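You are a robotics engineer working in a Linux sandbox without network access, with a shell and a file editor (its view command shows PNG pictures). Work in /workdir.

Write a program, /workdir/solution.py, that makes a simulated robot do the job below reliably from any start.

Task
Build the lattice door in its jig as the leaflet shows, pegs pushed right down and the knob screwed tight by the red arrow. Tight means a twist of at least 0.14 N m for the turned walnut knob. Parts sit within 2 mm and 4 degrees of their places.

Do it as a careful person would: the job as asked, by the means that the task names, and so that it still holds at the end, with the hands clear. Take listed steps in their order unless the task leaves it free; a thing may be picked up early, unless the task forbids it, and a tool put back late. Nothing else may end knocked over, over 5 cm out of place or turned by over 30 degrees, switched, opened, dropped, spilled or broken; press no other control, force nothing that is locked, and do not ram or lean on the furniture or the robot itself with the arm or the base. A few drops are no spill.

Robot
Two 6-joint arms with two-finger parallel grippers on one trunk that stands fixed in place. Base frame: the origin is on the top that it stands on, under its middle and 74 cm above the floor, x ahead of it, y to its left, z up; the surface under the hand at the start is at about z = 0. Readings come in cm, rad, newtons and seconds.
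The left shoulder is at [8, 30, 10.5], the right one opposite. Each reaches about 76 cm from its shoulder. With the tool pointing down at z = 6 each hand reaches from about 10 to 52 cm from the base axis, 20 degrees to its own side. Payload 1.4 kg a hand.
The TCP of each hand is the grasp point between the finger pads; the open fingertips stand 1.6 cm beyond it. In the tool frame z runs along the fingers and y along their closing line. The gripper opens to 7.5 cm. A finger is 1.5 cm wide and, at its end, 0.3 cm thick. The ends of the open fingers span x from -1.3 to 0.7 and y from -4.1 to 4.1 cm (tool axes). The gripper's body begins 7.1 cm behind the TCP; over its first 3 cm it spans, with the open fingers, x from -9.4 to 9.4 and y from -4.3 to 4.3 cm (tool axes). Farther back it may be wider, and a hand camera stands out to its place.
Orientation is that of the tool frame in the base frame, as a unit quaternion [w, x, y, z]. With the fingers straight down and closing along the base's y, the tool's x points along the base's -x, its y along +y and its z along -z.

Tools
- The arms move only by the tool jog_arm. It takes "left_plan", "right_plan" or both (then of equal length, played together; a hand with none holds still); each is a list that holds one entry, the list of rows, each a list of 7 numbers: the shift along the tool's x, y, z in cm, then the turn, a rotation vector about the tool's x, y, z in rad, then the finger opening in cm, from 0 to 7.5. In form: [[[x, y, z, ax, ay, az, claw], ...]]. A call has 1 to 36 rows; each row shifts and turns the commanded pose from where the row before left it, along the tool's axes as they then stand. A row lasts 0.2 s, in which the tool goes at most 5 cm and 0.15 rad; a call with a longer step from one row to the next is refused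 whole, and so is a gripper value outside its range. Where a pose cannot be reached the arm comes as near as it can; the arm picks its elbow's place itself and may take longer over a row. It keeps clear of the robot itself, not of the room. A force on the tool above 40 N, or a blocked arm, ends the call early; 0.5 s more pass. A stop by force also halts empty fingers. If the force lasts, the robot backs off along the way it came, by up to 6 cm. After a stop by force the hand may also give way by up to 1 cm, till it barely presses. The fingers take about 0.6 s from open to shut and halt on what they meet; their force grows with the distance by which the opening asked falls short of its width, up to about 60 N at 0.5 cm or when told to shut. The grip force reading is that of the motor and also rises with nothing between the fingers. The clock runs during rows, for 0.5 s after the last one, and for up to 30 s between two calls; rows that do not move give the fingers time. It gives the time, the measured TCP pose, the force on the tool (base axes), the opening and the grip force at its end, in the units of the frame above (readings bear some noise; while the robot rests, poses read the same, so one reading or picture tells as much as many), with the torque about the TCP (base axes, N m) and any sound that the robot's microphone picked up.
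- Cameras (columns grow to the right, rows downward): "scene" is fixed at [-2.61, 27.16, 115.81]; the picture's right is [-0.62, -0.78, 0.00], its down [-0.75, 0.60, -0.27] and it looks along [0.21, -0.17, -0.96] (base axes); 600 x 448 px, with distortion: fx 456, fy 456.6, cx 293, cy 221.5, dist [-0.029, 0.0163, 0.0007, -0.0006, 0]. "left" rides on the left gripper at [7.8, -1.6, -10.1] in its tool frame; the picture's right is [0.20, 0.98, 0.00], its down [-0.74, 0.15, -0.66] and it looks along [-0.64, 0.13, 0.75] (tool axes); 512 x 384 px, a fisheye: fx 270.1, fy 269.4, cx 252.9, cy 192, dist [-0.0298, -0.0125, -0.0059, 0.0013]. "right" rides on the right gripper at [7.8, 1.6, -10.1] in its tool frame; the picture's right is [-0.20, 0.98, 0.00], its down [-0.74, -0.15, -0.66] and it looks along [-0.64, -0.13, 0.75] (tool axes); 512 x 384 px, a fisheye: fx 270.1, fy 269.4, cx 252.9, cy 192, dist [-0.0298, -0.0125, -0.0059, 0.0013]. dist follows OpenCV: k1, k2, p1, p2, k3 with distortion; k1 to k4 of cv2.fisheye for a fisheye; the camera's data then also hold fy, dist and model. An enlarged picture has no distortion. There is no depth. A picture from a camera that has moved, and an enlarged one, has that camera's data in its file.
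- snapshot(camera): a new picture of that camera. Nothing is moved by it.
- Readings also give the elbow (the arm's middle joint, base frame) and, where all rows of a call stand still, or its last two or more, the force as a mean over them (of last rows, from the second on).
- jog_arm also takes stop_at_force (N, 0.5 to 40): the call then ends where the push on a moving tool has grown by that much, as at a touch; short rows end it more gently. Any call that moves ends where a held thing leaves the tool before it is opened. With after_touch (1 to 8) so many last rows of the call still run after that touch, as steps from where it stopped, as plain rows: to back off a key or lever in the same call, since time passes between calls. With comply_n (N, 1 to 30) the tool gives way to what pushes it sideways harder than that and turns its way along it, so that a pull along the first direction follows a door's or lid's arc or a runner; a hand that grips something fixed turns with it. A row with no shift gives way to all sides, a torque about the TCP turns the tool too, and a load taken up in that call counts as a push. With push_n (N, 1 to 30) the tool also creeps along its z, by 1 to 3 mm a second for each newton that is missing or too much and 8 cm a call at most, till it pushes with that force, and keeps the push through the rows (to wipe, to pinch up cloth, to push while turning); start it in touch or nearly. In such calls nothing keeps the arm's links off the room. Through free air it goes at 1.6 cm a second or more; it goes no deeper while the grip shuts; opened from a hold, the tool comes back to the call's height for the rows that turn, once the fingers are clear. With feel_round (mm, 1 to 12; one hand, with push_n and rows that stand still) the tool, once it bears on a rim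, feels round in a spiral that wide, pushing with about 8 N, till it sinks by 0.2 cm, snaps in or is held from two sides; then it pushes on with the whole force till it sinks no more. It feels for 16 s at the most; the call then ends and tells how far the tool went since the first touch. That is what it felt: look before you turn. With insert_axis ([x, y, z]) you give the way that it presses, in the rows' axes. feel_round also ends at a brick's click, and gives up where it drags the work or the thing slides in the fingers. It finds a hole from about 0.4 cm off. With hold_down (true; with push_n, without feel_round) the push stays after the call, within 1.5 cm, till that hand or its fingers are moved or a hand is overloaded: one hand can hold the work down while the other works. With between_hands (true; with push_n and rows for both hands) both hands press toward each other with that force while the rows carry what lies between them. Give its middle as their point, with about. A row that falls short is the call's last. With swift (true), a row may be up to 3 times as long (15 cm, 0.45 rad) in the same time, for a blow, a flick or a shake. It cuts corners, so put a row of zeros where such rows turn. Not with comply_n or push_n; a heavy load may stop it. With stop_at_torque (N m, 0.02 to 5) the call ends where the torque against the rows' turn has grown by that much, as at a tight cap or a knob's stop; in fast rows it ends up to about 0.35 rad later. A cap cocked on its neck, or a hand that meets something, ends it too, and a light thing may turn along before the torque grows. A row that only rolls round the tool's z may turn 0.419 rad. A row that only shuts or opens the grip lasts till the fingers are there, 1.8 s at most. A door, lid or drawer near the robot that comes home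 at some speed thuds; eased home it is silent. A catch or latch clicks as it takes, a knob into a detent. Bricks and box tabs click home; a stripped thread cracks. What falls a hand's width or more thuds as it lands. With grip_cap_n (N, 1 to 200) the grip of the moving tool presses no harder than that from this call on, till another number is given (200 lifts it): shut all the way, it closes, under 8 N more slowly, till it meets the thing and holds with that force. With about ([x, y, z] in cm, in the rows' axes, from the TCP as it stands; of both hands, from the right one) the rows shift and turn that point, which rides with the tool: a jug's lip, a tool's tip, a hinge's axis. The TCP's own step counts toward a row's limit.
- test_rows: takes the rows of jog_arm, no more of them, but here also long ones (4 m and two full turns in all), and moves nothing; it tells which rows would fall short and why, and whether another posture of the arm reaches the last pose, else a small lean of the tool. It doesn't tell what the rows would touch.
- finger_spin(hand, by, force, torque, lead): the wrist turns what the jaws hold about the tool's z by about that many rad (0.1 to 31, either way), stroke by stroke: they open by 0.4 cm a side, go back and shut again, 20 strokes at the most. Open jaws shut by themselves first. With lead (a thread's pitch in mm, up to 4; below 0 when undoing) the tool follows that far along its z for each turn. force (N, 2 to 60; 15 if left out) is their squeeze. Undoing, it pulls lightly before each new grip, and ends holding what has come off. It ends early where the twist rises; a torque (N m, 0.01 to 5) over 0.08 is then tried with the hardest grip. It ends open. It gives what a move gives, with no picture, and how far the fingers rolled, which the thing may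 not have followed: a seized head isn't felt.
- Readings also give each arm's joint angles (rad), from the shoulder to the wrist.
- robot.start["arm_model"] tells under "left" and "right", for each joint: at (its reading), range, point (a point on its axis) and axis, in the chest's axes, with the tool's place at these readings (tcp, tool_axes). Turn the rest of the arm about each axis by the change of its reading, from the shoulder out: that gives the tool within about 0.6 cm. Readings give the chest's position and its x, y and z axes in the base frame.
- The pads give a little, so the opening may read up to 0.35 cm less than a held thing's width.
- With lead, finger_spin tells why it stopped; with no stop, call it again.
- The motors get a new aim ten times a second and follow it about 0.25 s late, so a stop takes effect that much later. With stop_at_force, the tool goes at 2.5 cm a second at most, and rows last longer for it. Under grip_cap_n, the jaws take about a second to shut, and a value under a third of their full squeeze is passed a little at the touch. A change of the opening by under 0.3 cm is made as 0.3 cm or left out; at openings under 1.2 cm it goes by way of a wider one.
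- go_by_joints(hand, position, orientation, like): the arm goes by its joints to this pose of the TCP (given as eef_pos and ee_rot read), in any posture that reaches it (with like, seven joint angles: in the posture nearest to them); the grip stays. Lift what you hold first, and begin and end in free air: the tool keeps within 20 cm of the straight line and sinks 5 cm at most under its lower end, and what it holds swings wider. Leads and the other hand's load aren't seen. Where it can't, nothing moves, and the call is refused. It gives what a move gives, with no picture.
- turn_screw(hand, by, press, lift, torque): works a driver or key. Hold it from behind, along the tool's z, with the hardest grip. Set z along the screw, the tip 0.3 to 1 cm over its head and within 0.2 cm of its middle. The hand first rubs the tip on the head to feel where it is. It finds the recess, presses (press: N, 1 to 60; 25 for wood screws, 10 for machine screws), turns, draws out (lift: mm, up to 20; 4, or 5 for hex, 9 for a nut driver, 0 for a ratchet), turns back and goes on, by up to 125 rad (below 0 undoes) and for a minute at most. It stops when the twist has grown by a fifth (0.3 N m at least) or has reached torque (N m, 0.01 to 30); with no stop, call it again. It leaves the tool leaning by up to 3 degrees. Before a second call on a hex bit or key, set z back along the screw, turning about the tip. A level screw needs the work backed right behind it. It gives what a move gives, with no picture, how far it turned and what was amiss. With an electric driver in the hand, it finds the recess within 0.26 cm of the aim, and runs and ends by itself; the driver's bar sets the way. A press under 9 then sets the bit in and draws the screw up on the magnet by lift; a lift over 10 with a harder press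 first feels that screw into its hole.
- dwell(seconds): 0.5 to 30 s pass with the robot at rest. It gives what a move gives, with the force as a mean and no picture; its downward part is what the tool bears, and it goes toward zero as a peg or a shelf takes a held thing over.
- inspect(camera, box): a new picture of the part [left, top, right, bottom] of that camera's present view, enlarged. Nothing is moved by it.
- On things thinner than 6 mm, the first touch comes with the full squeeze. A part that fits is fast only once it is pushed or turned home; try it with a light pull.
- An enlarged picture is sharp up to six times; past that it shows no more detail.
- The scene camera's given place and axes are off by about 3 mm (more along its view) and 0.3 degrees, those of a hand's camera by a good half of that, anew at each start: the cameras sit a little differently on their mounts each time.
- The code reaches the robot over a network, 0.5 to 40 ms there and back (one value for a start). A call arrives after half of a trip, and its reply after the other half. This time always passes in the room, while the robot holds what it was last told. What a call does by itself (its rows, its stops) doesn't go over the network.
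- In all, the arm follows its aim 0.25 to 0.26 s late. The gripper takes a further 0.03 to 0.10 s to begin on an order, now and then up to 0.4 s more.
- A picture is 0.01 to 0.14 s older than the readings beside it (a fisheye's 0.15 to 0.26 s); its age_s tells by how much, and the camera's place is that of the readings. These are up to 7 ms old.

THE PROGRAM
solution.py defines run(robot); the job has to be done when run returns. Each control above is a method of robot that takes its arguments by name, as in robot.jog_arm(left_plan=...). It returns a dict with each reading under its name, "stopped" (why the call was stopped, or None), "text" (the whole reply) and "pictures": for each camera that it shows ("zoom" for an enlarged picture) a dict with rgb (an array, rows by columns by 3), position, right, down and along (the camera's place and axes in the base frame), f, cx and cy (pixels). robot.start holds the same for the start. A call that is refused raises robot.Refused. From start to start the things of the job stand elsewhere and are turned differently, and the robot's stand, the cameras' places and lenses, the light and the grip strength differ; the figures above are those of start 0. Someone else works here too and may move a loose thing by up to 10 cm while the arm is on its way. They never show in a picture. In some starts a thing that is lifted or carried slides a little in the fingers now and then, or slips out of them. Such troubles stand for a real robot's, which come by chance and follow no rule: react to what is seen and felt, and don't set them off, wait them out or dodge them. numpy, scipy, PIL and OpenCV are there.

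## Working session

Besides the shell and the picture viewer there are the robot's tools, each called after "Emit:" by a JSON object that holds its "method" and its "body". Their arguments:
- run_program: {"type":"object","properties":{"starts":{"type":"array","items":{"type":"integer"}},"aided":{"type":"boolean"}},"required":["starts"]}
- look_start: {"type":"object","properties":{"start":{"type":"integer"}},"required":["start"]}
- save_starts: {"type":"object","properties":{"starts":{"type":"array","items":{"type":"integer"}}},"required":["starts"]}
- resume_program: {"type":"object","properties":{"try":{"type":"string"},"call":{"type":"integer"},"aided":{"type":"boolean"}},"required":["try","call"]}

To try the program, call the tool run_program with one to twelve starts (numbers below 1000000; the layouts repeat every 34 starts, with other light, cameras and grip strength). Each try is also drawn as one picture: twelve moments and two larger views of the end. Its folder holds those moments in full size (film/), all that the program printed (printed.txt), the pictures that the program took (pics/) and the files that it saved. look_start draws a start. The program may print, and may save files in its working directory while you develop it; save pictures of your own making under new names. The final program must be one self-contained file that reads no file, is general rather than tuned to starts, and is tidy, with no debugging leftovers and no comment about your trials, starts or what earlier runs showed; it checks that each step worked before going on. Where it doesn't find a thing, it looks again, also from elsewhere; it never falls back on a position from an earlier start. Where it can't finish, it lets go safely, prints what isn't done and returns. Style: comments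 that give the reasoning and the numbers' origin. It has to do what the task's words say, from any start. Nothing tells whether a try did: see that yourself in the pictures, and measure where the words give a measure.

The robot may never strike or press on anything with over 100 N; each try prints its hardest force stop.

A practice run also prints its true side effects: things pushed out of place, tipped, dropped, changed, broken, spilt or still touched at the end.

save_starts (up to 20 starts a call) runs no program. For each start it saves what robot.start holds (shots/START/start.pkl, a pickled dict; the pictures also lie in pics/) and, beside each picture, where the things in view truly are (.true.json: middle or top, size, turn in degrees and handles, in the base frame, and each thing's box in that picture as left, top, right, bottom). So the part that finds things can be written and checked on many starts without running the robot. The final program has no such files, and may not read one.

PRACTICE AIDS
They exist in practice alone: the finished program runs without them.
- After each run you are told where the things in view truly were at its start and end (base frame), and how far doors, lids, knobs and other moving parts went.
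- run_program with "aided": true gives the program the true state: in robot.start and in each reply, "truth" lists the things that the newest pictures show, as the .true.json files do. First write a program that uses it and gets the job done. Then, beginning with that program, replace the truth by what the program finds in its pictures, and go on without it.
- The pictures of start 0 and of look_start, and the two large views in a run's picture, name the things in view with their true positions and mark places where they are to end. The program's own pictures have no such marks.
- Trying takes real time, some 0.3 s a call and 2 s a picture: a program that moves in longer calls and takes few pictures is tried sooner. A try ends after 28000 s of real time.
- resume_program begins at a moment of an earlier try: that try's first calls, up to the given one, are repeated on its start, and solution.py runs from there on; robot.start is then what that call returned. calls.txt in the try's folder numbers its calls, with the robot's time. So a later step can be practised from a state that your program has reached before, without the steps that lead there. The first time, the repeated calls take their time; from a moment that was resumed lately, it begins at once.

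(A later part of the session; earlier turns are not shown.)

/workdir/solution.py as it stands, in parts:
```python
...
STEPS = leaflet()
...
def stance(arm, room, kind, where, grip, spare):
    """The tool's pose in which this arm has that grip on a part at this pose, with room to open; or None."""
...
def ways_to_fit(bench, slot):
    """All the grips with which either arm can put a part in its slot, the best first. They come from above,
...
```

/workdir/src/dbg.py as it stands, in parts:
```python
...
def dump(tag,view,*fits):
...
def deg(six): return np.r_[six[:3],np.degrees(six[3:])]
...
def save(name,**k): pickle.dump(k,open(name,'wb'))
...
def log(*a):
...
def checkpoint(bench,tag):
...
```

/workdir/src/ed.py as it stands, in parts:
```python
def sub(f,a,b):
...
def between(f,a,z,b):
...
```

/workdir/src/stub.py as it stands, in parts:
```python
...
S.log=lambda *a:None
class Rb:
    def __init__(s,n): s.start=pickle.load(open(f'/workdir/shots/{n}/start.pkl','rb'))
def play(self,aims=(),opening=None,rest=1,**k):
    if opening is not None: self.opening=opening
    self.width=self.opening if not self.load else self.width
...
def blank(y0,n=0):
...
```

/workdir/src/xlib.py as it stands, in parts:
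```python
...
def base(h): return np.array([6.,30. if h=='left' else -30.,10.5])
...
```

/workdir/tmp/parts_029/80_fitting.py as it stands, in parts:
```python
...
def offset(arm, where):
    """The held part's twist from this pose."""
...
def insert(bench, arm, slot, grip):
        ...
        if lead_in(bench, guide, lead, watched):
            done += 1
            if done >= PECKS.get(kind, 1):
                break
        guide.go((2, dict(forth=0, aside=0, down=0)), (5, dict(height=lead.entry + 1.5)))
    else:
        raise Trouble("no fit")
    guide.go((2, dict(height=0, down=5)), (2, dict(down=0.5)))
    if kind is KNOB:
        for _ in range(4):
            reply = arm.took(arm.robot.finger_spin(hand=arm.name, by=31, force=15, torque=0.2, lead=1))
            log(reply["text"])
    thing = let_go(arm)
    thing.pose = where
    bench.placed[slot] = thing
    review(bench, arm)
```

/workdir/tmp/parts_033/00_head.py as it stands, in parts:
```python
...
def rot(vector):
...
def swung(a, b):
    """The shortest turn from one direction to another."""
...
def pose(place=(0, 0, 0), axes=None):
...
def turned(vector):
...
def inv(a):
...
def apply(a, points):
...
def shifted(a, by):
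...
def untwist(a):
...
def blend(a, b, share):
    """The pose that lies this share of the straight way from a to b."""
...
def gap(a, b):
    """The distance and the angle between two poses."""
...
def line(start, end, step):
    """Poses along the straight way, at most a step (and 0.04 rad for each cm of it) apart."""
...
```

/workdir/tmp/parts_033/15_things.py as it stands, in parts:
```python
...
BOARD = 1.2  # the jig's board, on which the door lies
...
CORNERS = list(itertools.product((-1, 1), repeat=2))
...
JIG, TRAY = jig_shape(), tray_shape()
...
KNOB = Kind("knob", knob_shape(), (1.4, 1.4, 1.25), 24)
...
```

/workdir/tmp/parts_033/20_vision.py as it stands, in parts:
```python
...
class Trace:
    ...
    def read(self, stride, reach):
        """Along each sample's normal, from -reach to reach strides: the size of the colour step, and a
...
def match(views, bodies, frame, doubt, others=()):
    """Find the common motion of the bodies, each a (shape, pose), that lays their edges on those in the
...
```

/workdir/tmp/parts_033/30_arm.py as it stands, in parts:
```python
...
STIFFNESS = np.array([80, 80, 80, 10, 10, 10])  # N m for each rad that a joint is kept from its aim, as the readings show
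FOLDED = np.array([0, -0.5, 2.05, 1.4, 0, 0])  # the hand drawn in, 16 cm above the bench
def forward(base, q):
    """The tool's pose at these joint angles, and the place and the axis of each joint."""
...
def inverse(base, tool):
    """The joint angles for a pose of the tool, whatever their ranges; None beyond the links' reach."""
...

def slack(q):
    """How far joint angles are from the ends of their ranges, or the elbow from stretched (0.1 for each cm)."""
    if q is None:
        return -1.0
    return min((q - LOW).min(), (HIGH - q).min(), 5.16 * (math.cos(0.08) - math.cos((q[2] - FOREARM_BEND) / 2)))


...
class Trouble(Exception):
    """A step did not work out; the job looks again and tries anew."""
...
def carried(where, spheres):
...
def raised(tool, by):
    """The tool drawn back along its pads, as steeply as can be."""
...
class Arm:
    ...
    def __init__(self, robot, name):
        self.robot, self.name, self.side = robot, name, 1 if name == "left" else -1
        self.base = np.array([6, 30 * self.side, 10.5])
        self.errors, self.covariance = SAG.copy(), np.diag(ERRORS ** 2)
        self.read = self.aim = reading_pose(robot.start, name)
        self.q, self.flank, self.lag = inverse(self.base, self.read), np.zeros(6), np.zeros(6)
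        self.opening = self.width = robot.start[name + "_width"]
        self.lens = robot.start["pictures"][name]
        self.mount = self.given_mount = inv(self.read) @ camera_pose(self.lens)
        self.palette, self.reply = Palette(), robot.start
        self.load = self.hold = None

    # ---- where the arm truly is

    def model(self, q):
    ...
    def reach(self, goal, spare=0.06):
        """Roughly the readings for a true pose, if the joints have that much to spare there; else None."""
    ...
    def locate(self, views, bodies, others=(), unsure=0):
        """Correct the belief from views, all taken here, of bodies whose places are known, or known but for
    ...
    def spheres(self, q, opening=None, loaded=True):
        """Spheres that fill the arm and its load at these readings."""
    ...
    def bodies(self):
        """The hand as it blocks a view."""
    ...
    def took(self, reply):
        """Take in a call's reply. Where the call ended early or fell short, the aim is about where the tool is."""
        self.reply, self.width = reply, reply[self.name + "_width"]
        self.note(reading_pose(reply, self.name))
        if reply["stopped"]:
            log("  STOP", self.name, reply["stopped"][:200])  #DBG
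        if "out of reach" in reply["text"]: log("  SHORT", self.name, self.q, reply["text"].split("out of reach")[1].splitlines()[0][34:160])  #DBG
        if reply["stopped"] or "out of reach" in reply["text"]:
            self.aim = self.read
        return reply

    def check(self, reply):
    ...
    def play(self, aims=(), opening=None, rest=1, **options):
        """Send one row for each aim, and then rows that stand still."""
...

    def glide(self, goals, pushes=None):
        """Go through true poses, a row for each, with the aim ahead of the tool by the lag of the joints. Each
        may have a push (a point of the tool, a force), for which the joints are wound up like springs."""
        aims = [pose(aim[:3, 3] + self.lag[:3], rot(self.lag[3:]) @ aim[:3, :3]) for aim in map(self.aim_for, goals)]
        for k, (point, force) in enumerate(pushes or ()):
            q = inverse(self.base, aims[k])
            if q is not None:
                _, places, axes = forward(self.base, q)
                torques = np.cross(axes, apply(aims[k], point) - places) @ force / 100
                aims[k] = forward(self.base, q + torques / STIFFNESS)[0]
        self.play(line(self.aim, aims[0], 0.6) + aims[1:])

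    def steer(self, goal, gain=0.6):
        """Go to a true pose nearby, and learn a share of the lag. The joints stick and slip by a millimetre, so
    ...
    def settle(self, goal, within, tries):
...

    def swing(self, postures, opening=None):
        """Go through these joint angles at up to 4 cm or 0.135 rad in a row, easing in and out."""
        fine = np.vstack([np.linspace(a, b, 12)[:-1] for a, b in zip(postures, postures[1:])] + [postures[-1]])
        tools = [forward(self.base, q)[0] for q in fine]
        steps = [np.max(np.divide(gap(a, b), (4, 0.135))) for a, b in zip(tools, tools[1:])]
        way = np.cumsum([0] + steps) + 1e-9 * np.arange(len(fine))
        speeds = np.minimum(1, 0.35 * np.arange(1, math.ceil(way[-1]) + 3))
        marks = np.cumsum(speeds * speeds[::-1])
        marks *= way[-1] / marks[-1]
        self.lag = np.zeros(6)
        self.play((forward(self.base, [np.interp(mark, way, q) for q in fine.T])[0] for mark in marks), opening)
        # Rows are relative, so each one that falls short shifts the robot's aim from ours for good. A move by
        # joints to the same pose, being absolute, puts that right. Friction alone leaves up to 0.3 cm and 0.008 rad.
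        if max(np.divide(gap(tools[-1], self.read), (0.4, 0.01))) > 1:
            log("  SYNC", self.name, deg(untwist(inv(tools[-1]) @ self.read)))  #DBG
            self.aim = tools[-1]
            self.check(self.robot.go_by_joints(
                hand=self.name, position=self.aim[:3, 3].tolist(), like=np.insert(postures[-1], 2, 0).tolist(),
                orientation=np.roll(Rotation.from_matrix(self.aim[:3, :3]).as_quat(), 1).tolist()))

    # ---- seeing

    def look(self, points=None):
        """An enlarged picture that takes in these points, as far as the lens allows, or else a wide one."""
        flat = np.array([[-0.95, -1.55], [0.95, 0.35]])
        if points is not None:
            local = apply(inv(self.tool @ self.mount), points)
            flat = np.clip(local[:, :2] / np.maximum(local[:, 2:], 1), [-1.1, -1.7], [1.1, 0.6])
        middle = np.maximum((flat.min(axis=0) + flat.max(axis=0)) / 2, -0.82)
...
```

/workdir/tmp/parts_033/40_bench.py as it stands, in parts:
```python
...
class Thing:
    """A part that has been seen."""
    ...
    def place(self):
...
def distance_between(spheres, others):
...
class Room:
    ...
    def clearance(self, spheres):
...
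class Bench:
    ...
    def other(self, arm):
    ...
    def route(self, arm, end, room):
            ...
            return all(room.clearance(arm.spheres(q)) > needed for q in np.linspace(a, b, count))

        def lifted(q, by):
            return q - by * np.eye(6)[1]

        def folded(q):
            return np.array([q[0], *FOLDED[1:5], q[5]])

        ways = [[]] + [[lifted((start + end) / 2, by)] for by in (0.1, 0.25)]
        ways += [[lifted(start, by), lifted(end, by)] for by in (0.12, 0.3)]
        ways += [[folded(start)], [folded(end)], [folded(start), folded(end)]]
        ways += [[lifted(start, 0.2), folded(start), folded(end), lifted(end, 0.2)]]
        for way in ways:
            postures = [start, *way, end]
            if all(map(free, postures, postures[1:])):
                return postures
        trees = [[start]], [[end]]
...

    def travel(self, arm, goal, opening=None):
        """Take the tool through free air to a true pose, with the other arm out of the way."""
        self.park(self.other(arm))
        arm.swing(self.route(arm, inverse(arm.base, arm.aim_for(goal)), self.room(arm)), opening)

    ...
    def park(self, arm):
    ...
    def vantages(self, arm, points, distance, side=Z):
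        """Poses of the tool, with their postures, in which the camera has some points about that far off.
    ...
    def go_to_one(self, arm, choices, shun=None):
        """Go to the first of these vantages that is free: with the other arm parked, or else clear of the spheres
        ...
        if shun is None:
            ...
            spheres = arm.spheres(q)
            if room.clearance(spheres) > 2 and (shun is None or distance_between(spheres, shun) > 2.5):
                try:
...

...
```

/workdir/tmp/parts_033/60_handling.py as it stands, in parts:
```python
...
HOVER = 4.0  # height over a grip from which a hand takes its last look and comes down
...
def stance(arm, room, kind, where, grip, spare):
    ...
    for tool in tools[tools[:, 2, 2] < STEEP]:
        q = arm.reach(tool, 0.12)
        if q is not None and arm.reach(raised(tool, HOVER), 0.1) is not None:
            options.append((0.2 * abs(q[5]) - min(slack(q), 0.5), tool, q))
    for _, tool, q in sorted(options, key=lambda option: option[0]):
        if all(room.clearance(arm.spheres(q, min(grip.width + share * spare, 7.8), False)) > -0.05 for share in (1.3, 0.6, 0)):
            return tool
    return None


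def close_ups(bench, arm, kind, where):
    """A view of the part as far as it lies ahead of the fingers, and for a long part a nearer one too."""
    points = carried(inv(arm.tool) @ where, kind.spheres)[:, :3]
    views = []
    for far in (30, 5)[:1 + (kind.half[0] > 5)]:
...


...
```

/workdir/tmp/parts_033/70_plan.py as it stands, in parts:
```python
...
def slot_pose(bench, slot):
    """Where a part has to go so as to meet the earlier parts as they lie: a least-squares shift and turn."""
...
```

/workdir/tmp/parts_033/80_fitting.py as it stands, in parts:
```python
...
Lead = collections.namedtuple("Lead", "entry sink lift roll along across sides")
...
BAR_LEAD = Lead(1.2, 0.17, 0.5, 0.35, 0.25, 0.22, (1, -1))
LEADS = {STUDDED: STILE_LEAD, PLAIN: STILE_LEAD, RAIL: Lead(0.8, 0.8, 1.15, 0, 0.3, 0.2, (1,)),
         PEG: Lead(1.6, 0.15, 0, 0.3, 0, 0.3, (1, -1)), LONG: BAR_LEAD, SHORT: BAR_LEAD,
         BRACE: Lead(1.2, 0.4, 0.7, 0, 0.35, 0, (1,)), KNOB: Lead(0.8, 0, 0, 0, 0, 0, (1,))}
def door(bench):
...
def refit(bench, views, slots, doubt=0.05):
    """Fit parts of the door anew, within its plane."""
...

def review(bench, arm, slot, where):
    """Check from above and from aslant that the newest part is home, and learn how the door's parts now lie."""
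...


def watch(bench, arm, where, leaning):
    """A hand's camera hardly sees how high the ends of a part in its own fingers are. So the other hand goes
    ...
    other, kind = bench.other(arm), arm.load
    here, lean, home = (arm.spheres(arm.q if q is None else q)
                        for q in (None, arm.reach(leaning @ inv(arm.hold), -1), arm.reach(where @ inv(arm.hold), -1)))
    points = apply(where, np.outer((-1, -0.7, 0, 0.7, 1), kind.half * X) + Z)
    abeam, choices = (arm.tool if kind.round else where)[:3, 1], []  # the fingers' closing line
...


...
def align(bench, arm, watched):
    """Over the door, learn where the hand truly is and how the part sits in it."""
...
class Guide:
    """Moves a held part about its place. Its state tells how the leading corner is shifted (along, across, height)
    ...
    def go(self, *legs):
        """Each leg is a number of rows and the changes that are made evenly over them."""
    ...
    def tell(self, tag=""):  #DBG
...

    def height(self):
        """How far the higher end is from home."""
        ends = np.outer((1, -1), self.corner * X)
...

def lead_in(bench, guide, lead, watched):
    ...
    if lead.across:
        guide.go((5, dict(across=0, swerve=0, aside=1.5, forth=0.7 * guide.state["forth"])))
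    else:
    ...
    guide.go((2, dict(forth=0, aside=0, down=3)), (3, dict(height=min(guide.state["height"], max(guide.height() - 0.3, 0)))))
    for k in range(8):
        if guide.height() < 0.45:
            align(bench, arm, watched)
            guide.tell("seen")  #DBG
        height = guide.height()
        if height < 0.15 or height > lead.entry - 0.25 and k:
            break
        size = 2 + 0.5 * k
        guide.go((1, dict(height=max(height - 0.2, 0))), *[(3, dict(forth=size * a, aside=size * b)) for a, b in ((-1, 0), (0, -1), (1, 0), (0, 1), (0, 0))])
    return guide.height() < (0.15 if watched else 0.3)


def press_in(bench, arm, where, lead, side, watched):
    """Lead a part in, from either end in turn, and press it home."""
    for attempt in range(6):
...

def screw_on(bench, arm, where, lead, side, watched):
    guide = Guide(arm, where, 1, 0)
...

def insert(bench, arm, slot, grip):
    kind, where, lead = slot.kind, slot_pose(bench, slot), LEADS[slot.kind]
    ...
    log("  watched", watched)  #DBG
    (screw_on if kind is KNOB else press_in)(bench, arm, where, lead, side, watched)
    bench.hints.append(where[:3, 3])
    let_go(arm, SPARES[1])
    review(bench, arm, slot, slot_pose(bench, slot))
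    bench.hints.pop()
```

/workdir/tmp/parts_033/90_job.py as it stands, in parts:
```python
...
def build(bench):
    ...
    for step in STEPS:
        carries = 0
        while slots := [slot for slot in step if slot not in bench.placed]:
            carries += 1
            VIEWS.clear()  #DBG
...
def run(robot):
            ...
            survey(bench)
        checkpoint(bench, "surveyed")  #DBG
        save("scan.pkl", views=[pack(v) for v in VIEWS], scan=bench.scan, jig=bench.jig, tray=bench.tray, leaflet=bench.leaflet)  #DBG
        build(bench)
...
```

```bash
cd /workdir; python3 - <<'E'
exec(open('/workdir/src/ed.py').read())
A='30_arm.py'
sub(A,"""        self.load = self.hold = None

    # ---- where""","""        self.load = self.hold = None
        self.astray, self.verdicts = False, {}  # whether its aim may differ from the robot's; what test_rows said

    # ---- where""")
sub(A,"""            self.aim = self.read
        return reply""","""            self.aim, self.astray = self.read, True
        return reply""")
between(A,"    def swing(self, postures","    # ---- seeing",'''    def objection(self, postures):
        """What the robot, which keeps its own distance from itself, has against going through these postures."""
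        ways = [np.linspace(a, b, 1 + 36 // (len(postures) - 1))[1:] for a, b in zip(postures, postures[1:])]
        aims = [forward(self.base, q)[0] for q in np.vstack(ways)]
        rows = [untwist(inv(a) @ b).tolist() + [self.opening] for a, b in zip([self.aim] + aims, aims)]
        try:
            text = self.robot.test_rows(**{self.name + "_plan": [rows]})["text"]
        except self.robot.Refused as refusal:
            return str(refusal)
        return text if "short" in text else ""

    def allowed(self, q):
        """Whether the robot lets the hand come so near to its body. It never minds beyond 22 cm from an axis."""
        tool, key = forward(self.base, q)[0], tuple(np.round(q / 0.02))
        if cdist(apply(tool, [(0, 0, 0), (-4.4, 0, -10)])[:, :2], [self.base[:2], (-2, 0)]).min() > 22:
            return True
        if key not in self.verdicts:
            self.verdicts[key] = "body" not in self.objection([self.q, folded(q), q - 0.15 * np.eye(6)[1], q])
        return self.verdicts[key]

    def swing(self, postures, opening=None):
        """Go through these joint angles at up to 4 cm or 0.135 rad in a row, easing in and out."""
        fine = np.vstack([np.linspace(a, b, 12)[:-1] for a, b in zip(postures, postures[1:])] + [postures[-1]])
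        tools = [forward(self.base, q)[0] for q in fine]
        steps = [np.max(np.divide(gap(a, b), (4, 0.135))) for a, b in zip(tools, tools[1:])]
        way = np.cumsum([0] + steps) + 1e-9 * np.arange(len(fine))
        speeds = np.minimum(1, 0.35 * np.arange(1, math.ceil(way[-1]) + 3))
        marks = np.cumsum(speeds * speeds[::-1])
        marks *= way[-1] / marks[-1]
        self.lag = np.zeros(6)
        self.play((forward(self.base, [np.interp(mark, way, q) for q in fine.T])[0] for mark in marks), opening)
        # Rows are relative, so each one that ends early shifts the robot's aim from ours for good. A move by
        # joints to the same pose, being absolute, puts that right. Friction alone leaves up to 0.6 cm and 0.015 rad.
        if self.astray or max(np.divide(gap(tools[-1], self.read), (0.7, 0.018))) > 1:
            log("  SYNC", self.name, self.astray, deg(untwist(inv(tools[-1]) @ self.read)))  #DBG
            reply = self.robot.go_by_joints(
                hand=self.name, position=tools[-1][:3, 3].tolist(), like=np.insert(postures[-1], 2, 0).tolist(),
                orientation=np.roll(Rotation.from_matrix(tools[-1][:3, :3]).as_quat(), 1).tolist())
            self.aim, self.astray = tools[-1], False
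            self.check(reply)

''')
sub(A,'''def slack(q):''','''def folded(q):
    return np.array([q[0], *FOLDED[1:5], q[5]])


def slack(q):''')
B='40_bench.py'
between(B,"        def folded(q):","        ways = [[]]","")
between(B,"        ways = [[]] +","    def travel(",'''        def candidates():
            yield from [[]] + [[lifted((start + end) / 2, by)] for by in (0.1, 0.25)]
            yield from ([lifted(start, by), lifted(end, by)] for by in (0.12, 0.3))
            yield from ([folded(start)], [folded(end)], [folded(start), folded(end)])
            yield [lifted(start, 0.2), folded(start), folded(end), lifted(end, 0.2)]
            trees = [[start]], [[end]]
            for _ in range(250):
                via = self.rng.dirichlet((1, 1, 1)) @ [start, end, folded(start)]
                via += self.rng.normal(0, [0.4, 0.25, 0.25, 0.2, 0.2, 0.5])
                ways = [min(tree, key=lambda way: np.abs(way[-1] - via).sum()) for tree in trees]
                joined = [slack(via) > 0.1 and free(via, way[-1]) for way in ways]
                if all(joined):
                    log("  RRT", arm.name, _, len(ways[0]), len(ways[1]))  #DBG
                    yield ways[0][1:] + [via] + ways[1][:0:-1]
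                else:
                    for tree, way in itertools.compress(zip(trees, ways), joined):
                        tree.append(way + [via])

        ways = ([start, *way, end] for way in candidates())
        for postures in itertools.islice((way for way in ways if all(map(free, way, way[1:]))), 16):
            objection = arm.objection(postures)
            if not objection:
                return postures
            log("  OBJECTION", len(postures), objection[:150])  #DBG
            if "no clear posture" in objection:
                break
        raise Trouble(f"there is no free way for the {arm.name} arm")

''')
sub(B,"distance_between(spheres, shun) > 2.5):","distance_between(spheres, shun) > 3.5):")
H='60_handling.py'
between(H,"        q = arm.reach(tool, 0.12)\n","def close_ups",'''        q = arm.reach(tool, 0.12)
        above = None if q is None else arm.reach(raised(tool, HOVER), 0.1)
        if above is not None:
            options.append((0.2 * abs(q[5]) - min(slack(q), 0.5), tool, q, above))
    for _, tool, q, above in sorted(options, key=lambda option: option[0]):
        openings = (min(grip.width + share * spare, 7.8) for share in (1.3, 0.6, 0))
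        if all(room.clearance(arm.spheres(q, opening, False)) > -0.05 for opening in openings):
            if arm.allowed(q) and arm.allowed(above):
                return tool
    return None


''')
F='80_fitting.py'
sub(F,"RAIL: Lead(0.8, 0.8, 1.15, 0, 0.3, 0.2, (1,))","RAIL: Lead(0.8, 0.8, 1.15, 0, 0.3, 0.14, (1,))")
sub(F,'''        guide.go((5, dict(across=0, swerve=0, aside=1.5, forth=0.7 * guide.state["forth"])))''','''        guide.go((5, dict(across=0, swerve=0, aside=1.5 if lead.roll else 3, forth=0.7 * guide.state["forth"])))''')
between(F,"    for k in range(8):\n        if guide.height() < 0.45","def press_in",'''    for k in range(8):
        if guide.height() < 0.45 or not lead.roll:
            align(bench, arm, watched)
            guide.tell("seen")  #DBG
        height = guide.height()
        if height < 0.15 or height > lead.entry - 0.25 and k > (0 if lead.roll else 1):
            break
        # Rock it all round, and the most toward its place.
        pushes = np.clip(-15 * guide.offset(), -3, 3) + (2 + 0.5 * k) * np.array([(-1, 0), (0, -1), (1, 0), (0, 1)])
        guide.go((1, dict(height=max(height - 0.2, 0))), *[(3, dict(forth=a, aside=b)) for a, b in (*pushes, (0, 0))])
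    return guide.height() < (0.15 if watched else 0.3)


''')
sub(F,'''    def height(self):
        """How far''','''    def offset(self):
        """How far the part's middle is from home, along and across."""
        return ((inv(self.where) @ self.arm.tool @ self.arm.hold)[:3, 3] * self.signs)[:2]

    def height(self):
        """How far''')
between(F,"def review(bench","def watch(",'''def review(bench, arm, slot, where, turn=0.0):
    """Look at the newest part from aslant (from a side that is turned by turn) and from above, and learn how the
    door's parts now lie. Returns the part's pose, if it shows, and the views from above."""
    kind, corners = slot.kind, apply(bench.jig, [(a * 11, b * 13.5, BOARD) for a, b in CORNERS])
    points = carried(where, kind.spheres)[:, :3]
    points, newest = np.vstack([points + 2.5 * way for way in (X, Y, -X, -Y)]), [(kind.shape, where, 0.3)]
    slants = [where[:3, :3] @ rot(turn * Z) @ rot(slant * X) @ Z for slant in (-0.7, 0.7)]
    choices = [c for distance in (19, 25, 32) for side in slants for c in bench.vantages(arm, points, distance, side)[:4]]
    aslant = [bench.view(arm, points)] if bench.go_to_one(arm, choices) else []
    if aslant and not arm.locate(aslant + [bench.view(arm)], door(bench), newest):
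        aslant = []
    if not any(bench.go_to_one(arm, bench.vantages(arm, corners, distance + 3 * abs(turn))) for distance in (25, 30, 35)):
        return None, []
    views = [bench.view(arm, np.vstack([corner, blend(pose(corner), bench.jig, 1.08)[:3, 3] + BOARD * Z,
                                        (corner + corners) / 2])) for corner in corners]
    if not arm.locate(views, [(JIG, bench.jig)], bench.bodies(0.1)[1:] + newest):
        return None, []
    refit(bench, views, bench.placed)
    tilt = 0.1 / max(kind.half[0], 2.5)
    fit = match(aslant + views, [(kind.shape, where)], where, [0.08, 0.08, 0.2, 0.03, tilt, tilt / 2], bench.bodies(-0.02))
    ends = apply(where, np.outer((-1, 1), kind.half * X))  #DBG
    log("  review %.2f %d" % (fit.score, fit.support), len(aslant), np.round(10 * (apply(fit.motion, ends) - ends), 1).tolist())  #DBG
    for view in aslant: dump("review", view, fit)  #DBG
    return (fit.motion @ where if fit.sound else None), views


def confirm(bench, arm, slot):
    """Book the newest part as home if one of three reviews finds it there: its ends within 0.19 cm of their places
    and no more than 0.15 cm too high. Otherwise it counts as loose again."""
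    kind, ends, seen = slot.kind, np.outer((-1, 1), slot.kind.half * X), None
    for turn in (0, 0.8, -0.8):
        where = slot_pose(bench, slot)
        found, views = review(bench, arm, slot, where, turn)
        if found is not None:
            seen, misses = found, apply(found, ends) - apply(where, ends)
            if np.abs(misses[:, :2]).max() < 0.19 and misses[:, 2].max() < 0.15:
                bench.placed[slot] = Thing(kind, where)
                return refit(bench, views, [slot])
    if seen is not None:
        bench.loose.append(Thing(kind, seen))
    raise Trouble(f"the {kind.name} is not home")


''')
sub(F,"""    review(bench, arm, slot, slot_pose(bench, slot))
""","""    confirm(bench, arm, slot)
""")
sub(F,'''    here, lean, home = (arm.spheres(arm.q if q is None else q)
                        for q in (None, arm.reach(leaning @ inv(arm.hold), -1), arm.reach(where @ inv(arm.hold), -1)))
''','''    postures = (arm.reach(part @ inv(arm.hold), -1) for part in (shifted(where, 5 * Z), leaning, where))
    here, lean, home = (arm.spheres(arm.q if q is None else q) for q in postures)
''')
between(F,"def screw_on(","def insert(",'''def sweep(bench, arm, where, hold):
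    """How far to either side the hand can be turned about the knob's axis, in steps of 0.1 rad."""
    room = bench.room(arm)

    def free(angle):
        q = arm.reach(where @ turned(angle * Z) @ inv(hold), 0.15)
        return q is not None and room.clearance(arm.spheres(q, 5, False)) > 0.2 and arm.allowed(q)

    return [max(itertools.takewhile(free, way * 0.1 * np.arange(40)), key=abs, default=0.0) for way in (1, -1)]


def turn_about(arm, where, hold, angles, down=0.0, step=0.13, **options):
    """Turn the hand about the knob's axis from the first angle to the second, pressing down."""
    angles = np.linspace(*angles, 1 + math.ceil(abs(angles[1] - angles[0]) / step))
    arm.glide([where @ turned(angle * Z) @ inv(hold) for angle in angles], [(hold[:3, 3], -down * Z)] * len(angles), **options)


def knob_gap(bench, arm, slot, height):
    """Learn where the hand is, and measure how high the knob stands over its stile."""
    where = shifted(slot_pose(bench, slot), height * Z)
    views, knob = close_ups(bench, arm, KNOB, where) + [bench.view(arm)], [(KNOB.shape, where, 0.2)]
    before = arm.tool  #DBG
    arm.locate(views, door(bench), knob)
    fit = match(views[:1], [(KNOB.shape, where)], where, [0.02, 0.02, 0.15, 0.003, 0.003, 1e-4], bench.bodies(-0.02))
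    log("  knob %.2f %d" % (fit.score, fit.support), (fit.motion @ where - where)[:3, 3] + height * Z, "arm", (arm.tool - before)[:3, 3])  #DBG
    dump("knob", views[0], fit)  #DBG
    return height + (fit.motion @ where - where)[2, 3] if fit.sound else None


def wrench(arm, tag):  #DBG
    r = arm.reply; q = inverse(arm.base, arm.aim)  #DBG
    log("  WRENCH", tag, "F", r[arm.name + "_wrist_force"], "T", r[arm.name + "_ft_torque"], "lag", (q - arm.q) * STIFFNESS, "w %.2f f %.1f" % (arm.width, r[arm.name + "_finger_force"]), [l for l in r["text"].splitlines() if not l.startswith(("left_", "right_", "chest", "time"))])  #DBG


def screw_on(bench, arm, slot, where, watched):
    guide, entry = Guide(arm, where, 1, 0), LEADS[KNOB].entry
    guide.steer(height=entry + 1.2)
    align(bench, arm, watched)
    guide.steer(height=entry + 0.4)
    align(bench, arm, watched)
    guide.state.update(height=entry + 0.25)
    arm.settle(guide.tool(**guide.state), 0.04, 6)
    guide.tell("above")  #DBG
    guide.signs = np.ones(3)
    guide.corner = KNOB.half * -Z
    guide.go((3, dict(height=entry - 0.1)), (2, dict(down=2.5)))
    bench.park(bench.other(arm))
    first, last = sweep(bench, arm, where, arm.hold)
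    log("  sweep", first, last)  #DBG
    height = entry - 0.1
    turn_about(arm, shifted(where, height * Z), arm.hold, (0, last), 2.5)
    guide.where = where @ turned(last * Z)
    for a, b in ((1, 0), (-1, 0), (0, 1), (0, -1), (0, 0)):  #DBG
        guide.go((3, dict(forth=2.5 * a, aside=2.5 * b)))  #DBG
        align(bench, arm, False)  #DBG
        guide.tell("push")  #DBG
    hold = pose(arm.hold[2, 3] * Z, swung(arm.hold[:3, 2], -Z) @ arm.hold[:3, :3])
    arm.load = arm.hold = None
    for k in range(14):
        arm.play(opening=5, rest=1)
        turn_about(arm, shifted(where, height * Z), hold, (last, first))
        arm.steer(shifted(where, height * Z) @ turned(first * Z) @ inv(hold))
        before, height = height, max(knob_gap(bench, arm, slot, height) or height, 0)
        arm.settle(shifted(where, height * Z) @ turned(first * Z) @ inv(hold), 0.06, 3)
        arm.play(opening=0, rest=1, grip_cap_n=8)
        wrench(arm, "shut")  #DBG
        turn_about(arm, shifted(where, height * Z), hold, (first, last), 1.5)
        wrench(arm, "end")  #DBG
        if height < 0.1 and before - height < 0.02:
            break
    checkpoint(bench, "seated")  #DBG
    save("knob.pkl", where=where, hold=hold, first=first, last=last, arm=arm.name)  #DBG


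''')
sub(F,"    (screw_on if kind is KNOB else press_in)(bench, arm, where, lead, side, watched)\n","""    if kind is KNOB:
        screw_on(bench, arm, slot, where, watched)
    else:
        press_in(bench, arm, where, lead, side, watched)
""")
sub(A,"    def glide(self, goals, pushes=None):","    def glide(self, goals, pushes=None, **options):")
sub(A,"        self.play(line(self.aim, aims[0], 0.6) + aims[1:])","        self.play(line(self.aim, aims[0], 0.6) + aims[1:], **options)")
sub('90_job.py',"        carries = 0\n","        carries = 0\n        checkpoint(bench, step[0].kind.name)  #DBG\n")
sub('90_job.py','''        checkpoint(bench, "surveyed")  #DBG\n''',"")
E
grep -n "def Guide\|self.corner = " parts/80_fitting.py; python3 build.py; cat src/t25.py | head -40
```

```text
126:        self.corner = kind.half * [0 if kind.round else end, side * (kind is not BRACE), -1]
exec(open('/workdir/src/stub.py').read())
S.log=lambda *a:None
NAME={'studded cherry stile':STUDDED,'plain cherry stile':PLAIN,'cherry door rail':RAIL,'long lattice bar':LONG,'short lattice bar':SHORT,'pointed walnut brace':BRACE,'walnut peg':PEG}
L=pickle.load(open('tmp/layouts.pkl','rb'))
def layout(s):
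    b=blank(L[s]['y0']);b.jig=pose((34.1,L[s]['y0'],0));b.tray=b.jig@pose((-.6,-31.6,0));b.leaflet=(b.jig@pose((23,2,0),rot(0.52*Y))@pose((7.7,0,15)),(8,22,16))
    for a in b.arms: a.play([forward(a.base,b.home(a))[0]])
    g=Room(b.fixtures(False))
    for t in L[s]['things']:
        k=NAME[t['name']];c=np.array(t['centre'])-.4*Z*(k is STUDDED);yaw=math.radians(t['yaw']);q=round(t['tilt']/90)
        if k is PEG: w=pose(c,rot(yaw*Z)@rot(q*math.pi/2*Y))
        else: w=rest_on(g,c,yaw,k,turned(q*math.pi/2*X));w[2,3]=c[2]
        b.loose.append(Thing(k,w));b.loose[-1].t=t
    return b
def simulate(b,s):
    out=[]
    for step in STEPS:
        for slot in step:
            for n in range(4):
                th=[t for t in b.loose if t.kind is slot.kind];o=()
                if not th: break
                t0=time.time()
                for e in (1,4):
                    o=plan(b,th,slot,e)
                    if o: break
                if not o:
                    out.append('\n    NONE %s %s'%(slot.kind.name,[(np.round(t.place,1).tolist(),round(math.degrees(heading(axis_frame(t.kind,t.pose)[:3,0]))),face(t),len(ways_to_take(b,t))) for t in th]));b.loose.remove(th[0]);break
                c,t=o
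                out.append('%s%s%.1f%s%s%s'%(slot.kind.name[0],c.arm.name[0].upper(),c.cost,'' if c.target is None else 'H' if c.relay else '>','!'*(e>1),'n'*SPARES.index(c.spare)+('' if any(c.grip is g for g in t.kind.grips) else '[%s %.0f,%.0f]'%('cant' if c.grip.after else 'end',*t.place[:2])))+('(%ds)'%(time.time()-t0) if time.time()-t0>5 else ''))
                if c.target is None: b.loose.remove(t);break
                t.pose=c.target
            b.placed[slot]=Thing(slot.kind,b.jig@slot.pose)
    print(s,'y%d'%b.jig[1,3],' '.join(o for o in out if not re.fullmatch(r'.[LR][012]\.\d>?',o)),flush=True)
import re
if __name__=='__main__':
    for s in map(int,sys.argv[1:]): simulate(layout(s),s)
```

```bash
cd /workdir; python3 - <<'E'
s=open('src/stub.py').read()
s=s.replace("class Rb:\n","class Rb:\n    Refused=KeyError\n    def test_rows(s,**k): return dict(text='every row is in reach')\n")
open('src/stub.py','w').write(s)
E
cat > tmp/dry.py <<'E'
exec(open('/workdir/src/t25.py').read().split("if __name__")[0])
for y0 in (22.1,12.1,2.1,-7.9,-17.9):
    b=blank(y0)
    for st in STEPS[:-1]:
        for s in st: b.placed[s]=Thing(s.kind,b.jig@s.pose)
    slot=STEPS[-1][0];where=slot_pose(b,slot)
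    for c in ways_to_fit(b,slot):
        arm=c.arm;tool=stance(arm,b.room(arm),KNOB,where,c.grip,1)
        hold=inv(tool)@where
        b.travel(arm,tool)
        t=time.time();r=sweep(b,arm,where,hold);turn_about(arm,where,hold,r,2);print(y0,arm.name,r,round(time.time()-t,2))
E
timeout 120 python3 tmp/dry.py; timeout 200 python3 src/t25.py 0 8; python3 -m pyflakes solution.py 2>/dev/null | head
```

```text
22.1 left [np.float64(1.9000000000000001), np.float64(-2.2)] 0.18
12.1 left [np.float64(2.1), np.float64(-2.0)] 0.04
2.1 left [np.float64(2.1), np.float64(-1.9000000000000001)] 0.04
0 y17 bR2.8H bR3.2>[end 60,-17]
8 y12 pR5.6>!n pR5.6>!n pR3.3> sR2.1>n bR2.7HTraceback (most recent call last):
  File "/workdir/tmp/dry.py", line 9, in <module>
    hold=inv(tool)@where
         ~~~^^^^^^
  File "/workdir/solution.py", line 54, in inv
    return pose(-a[:3, :3].T @ a[:3, 3], a[:3, :3].T)
                 ~^^^^^^^^
TypeError: 'NoneType' object is not subscriptable
```

```bash
cd /workdir; grep -c "" solution.py; tail -12 solution.py
```

```text
2492
    return U(open(path,'rb')).load()
def face(t):
    up=t.pose[2,:3];k=np.abs(up).argmax();return ('+' if up[k]>0 else '-')+'xyz'[k]
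def inventory(bench):
    log([sum(t.kind is k for t in bench.loose) for k in KINDS],' '.join('%s%s(%.0f,%.0f,%.1f)'%(t.kind.name[:3],face(t),*t.place) for t in bench.loose))
NODUMP=('align','spot','mount','side')
import signal, threading, os, sys
def watchdog(seconds):
    def boom(*a): raise SystemExit('watchdog')
    try: signal.signal(signal.SIGALRM,boom);signal.alarm(seconds)
    except ValueError: pass
    t=threading.Timer(seconds+20,lambda:os._exit(3));t.daemon=True;t.start()
```

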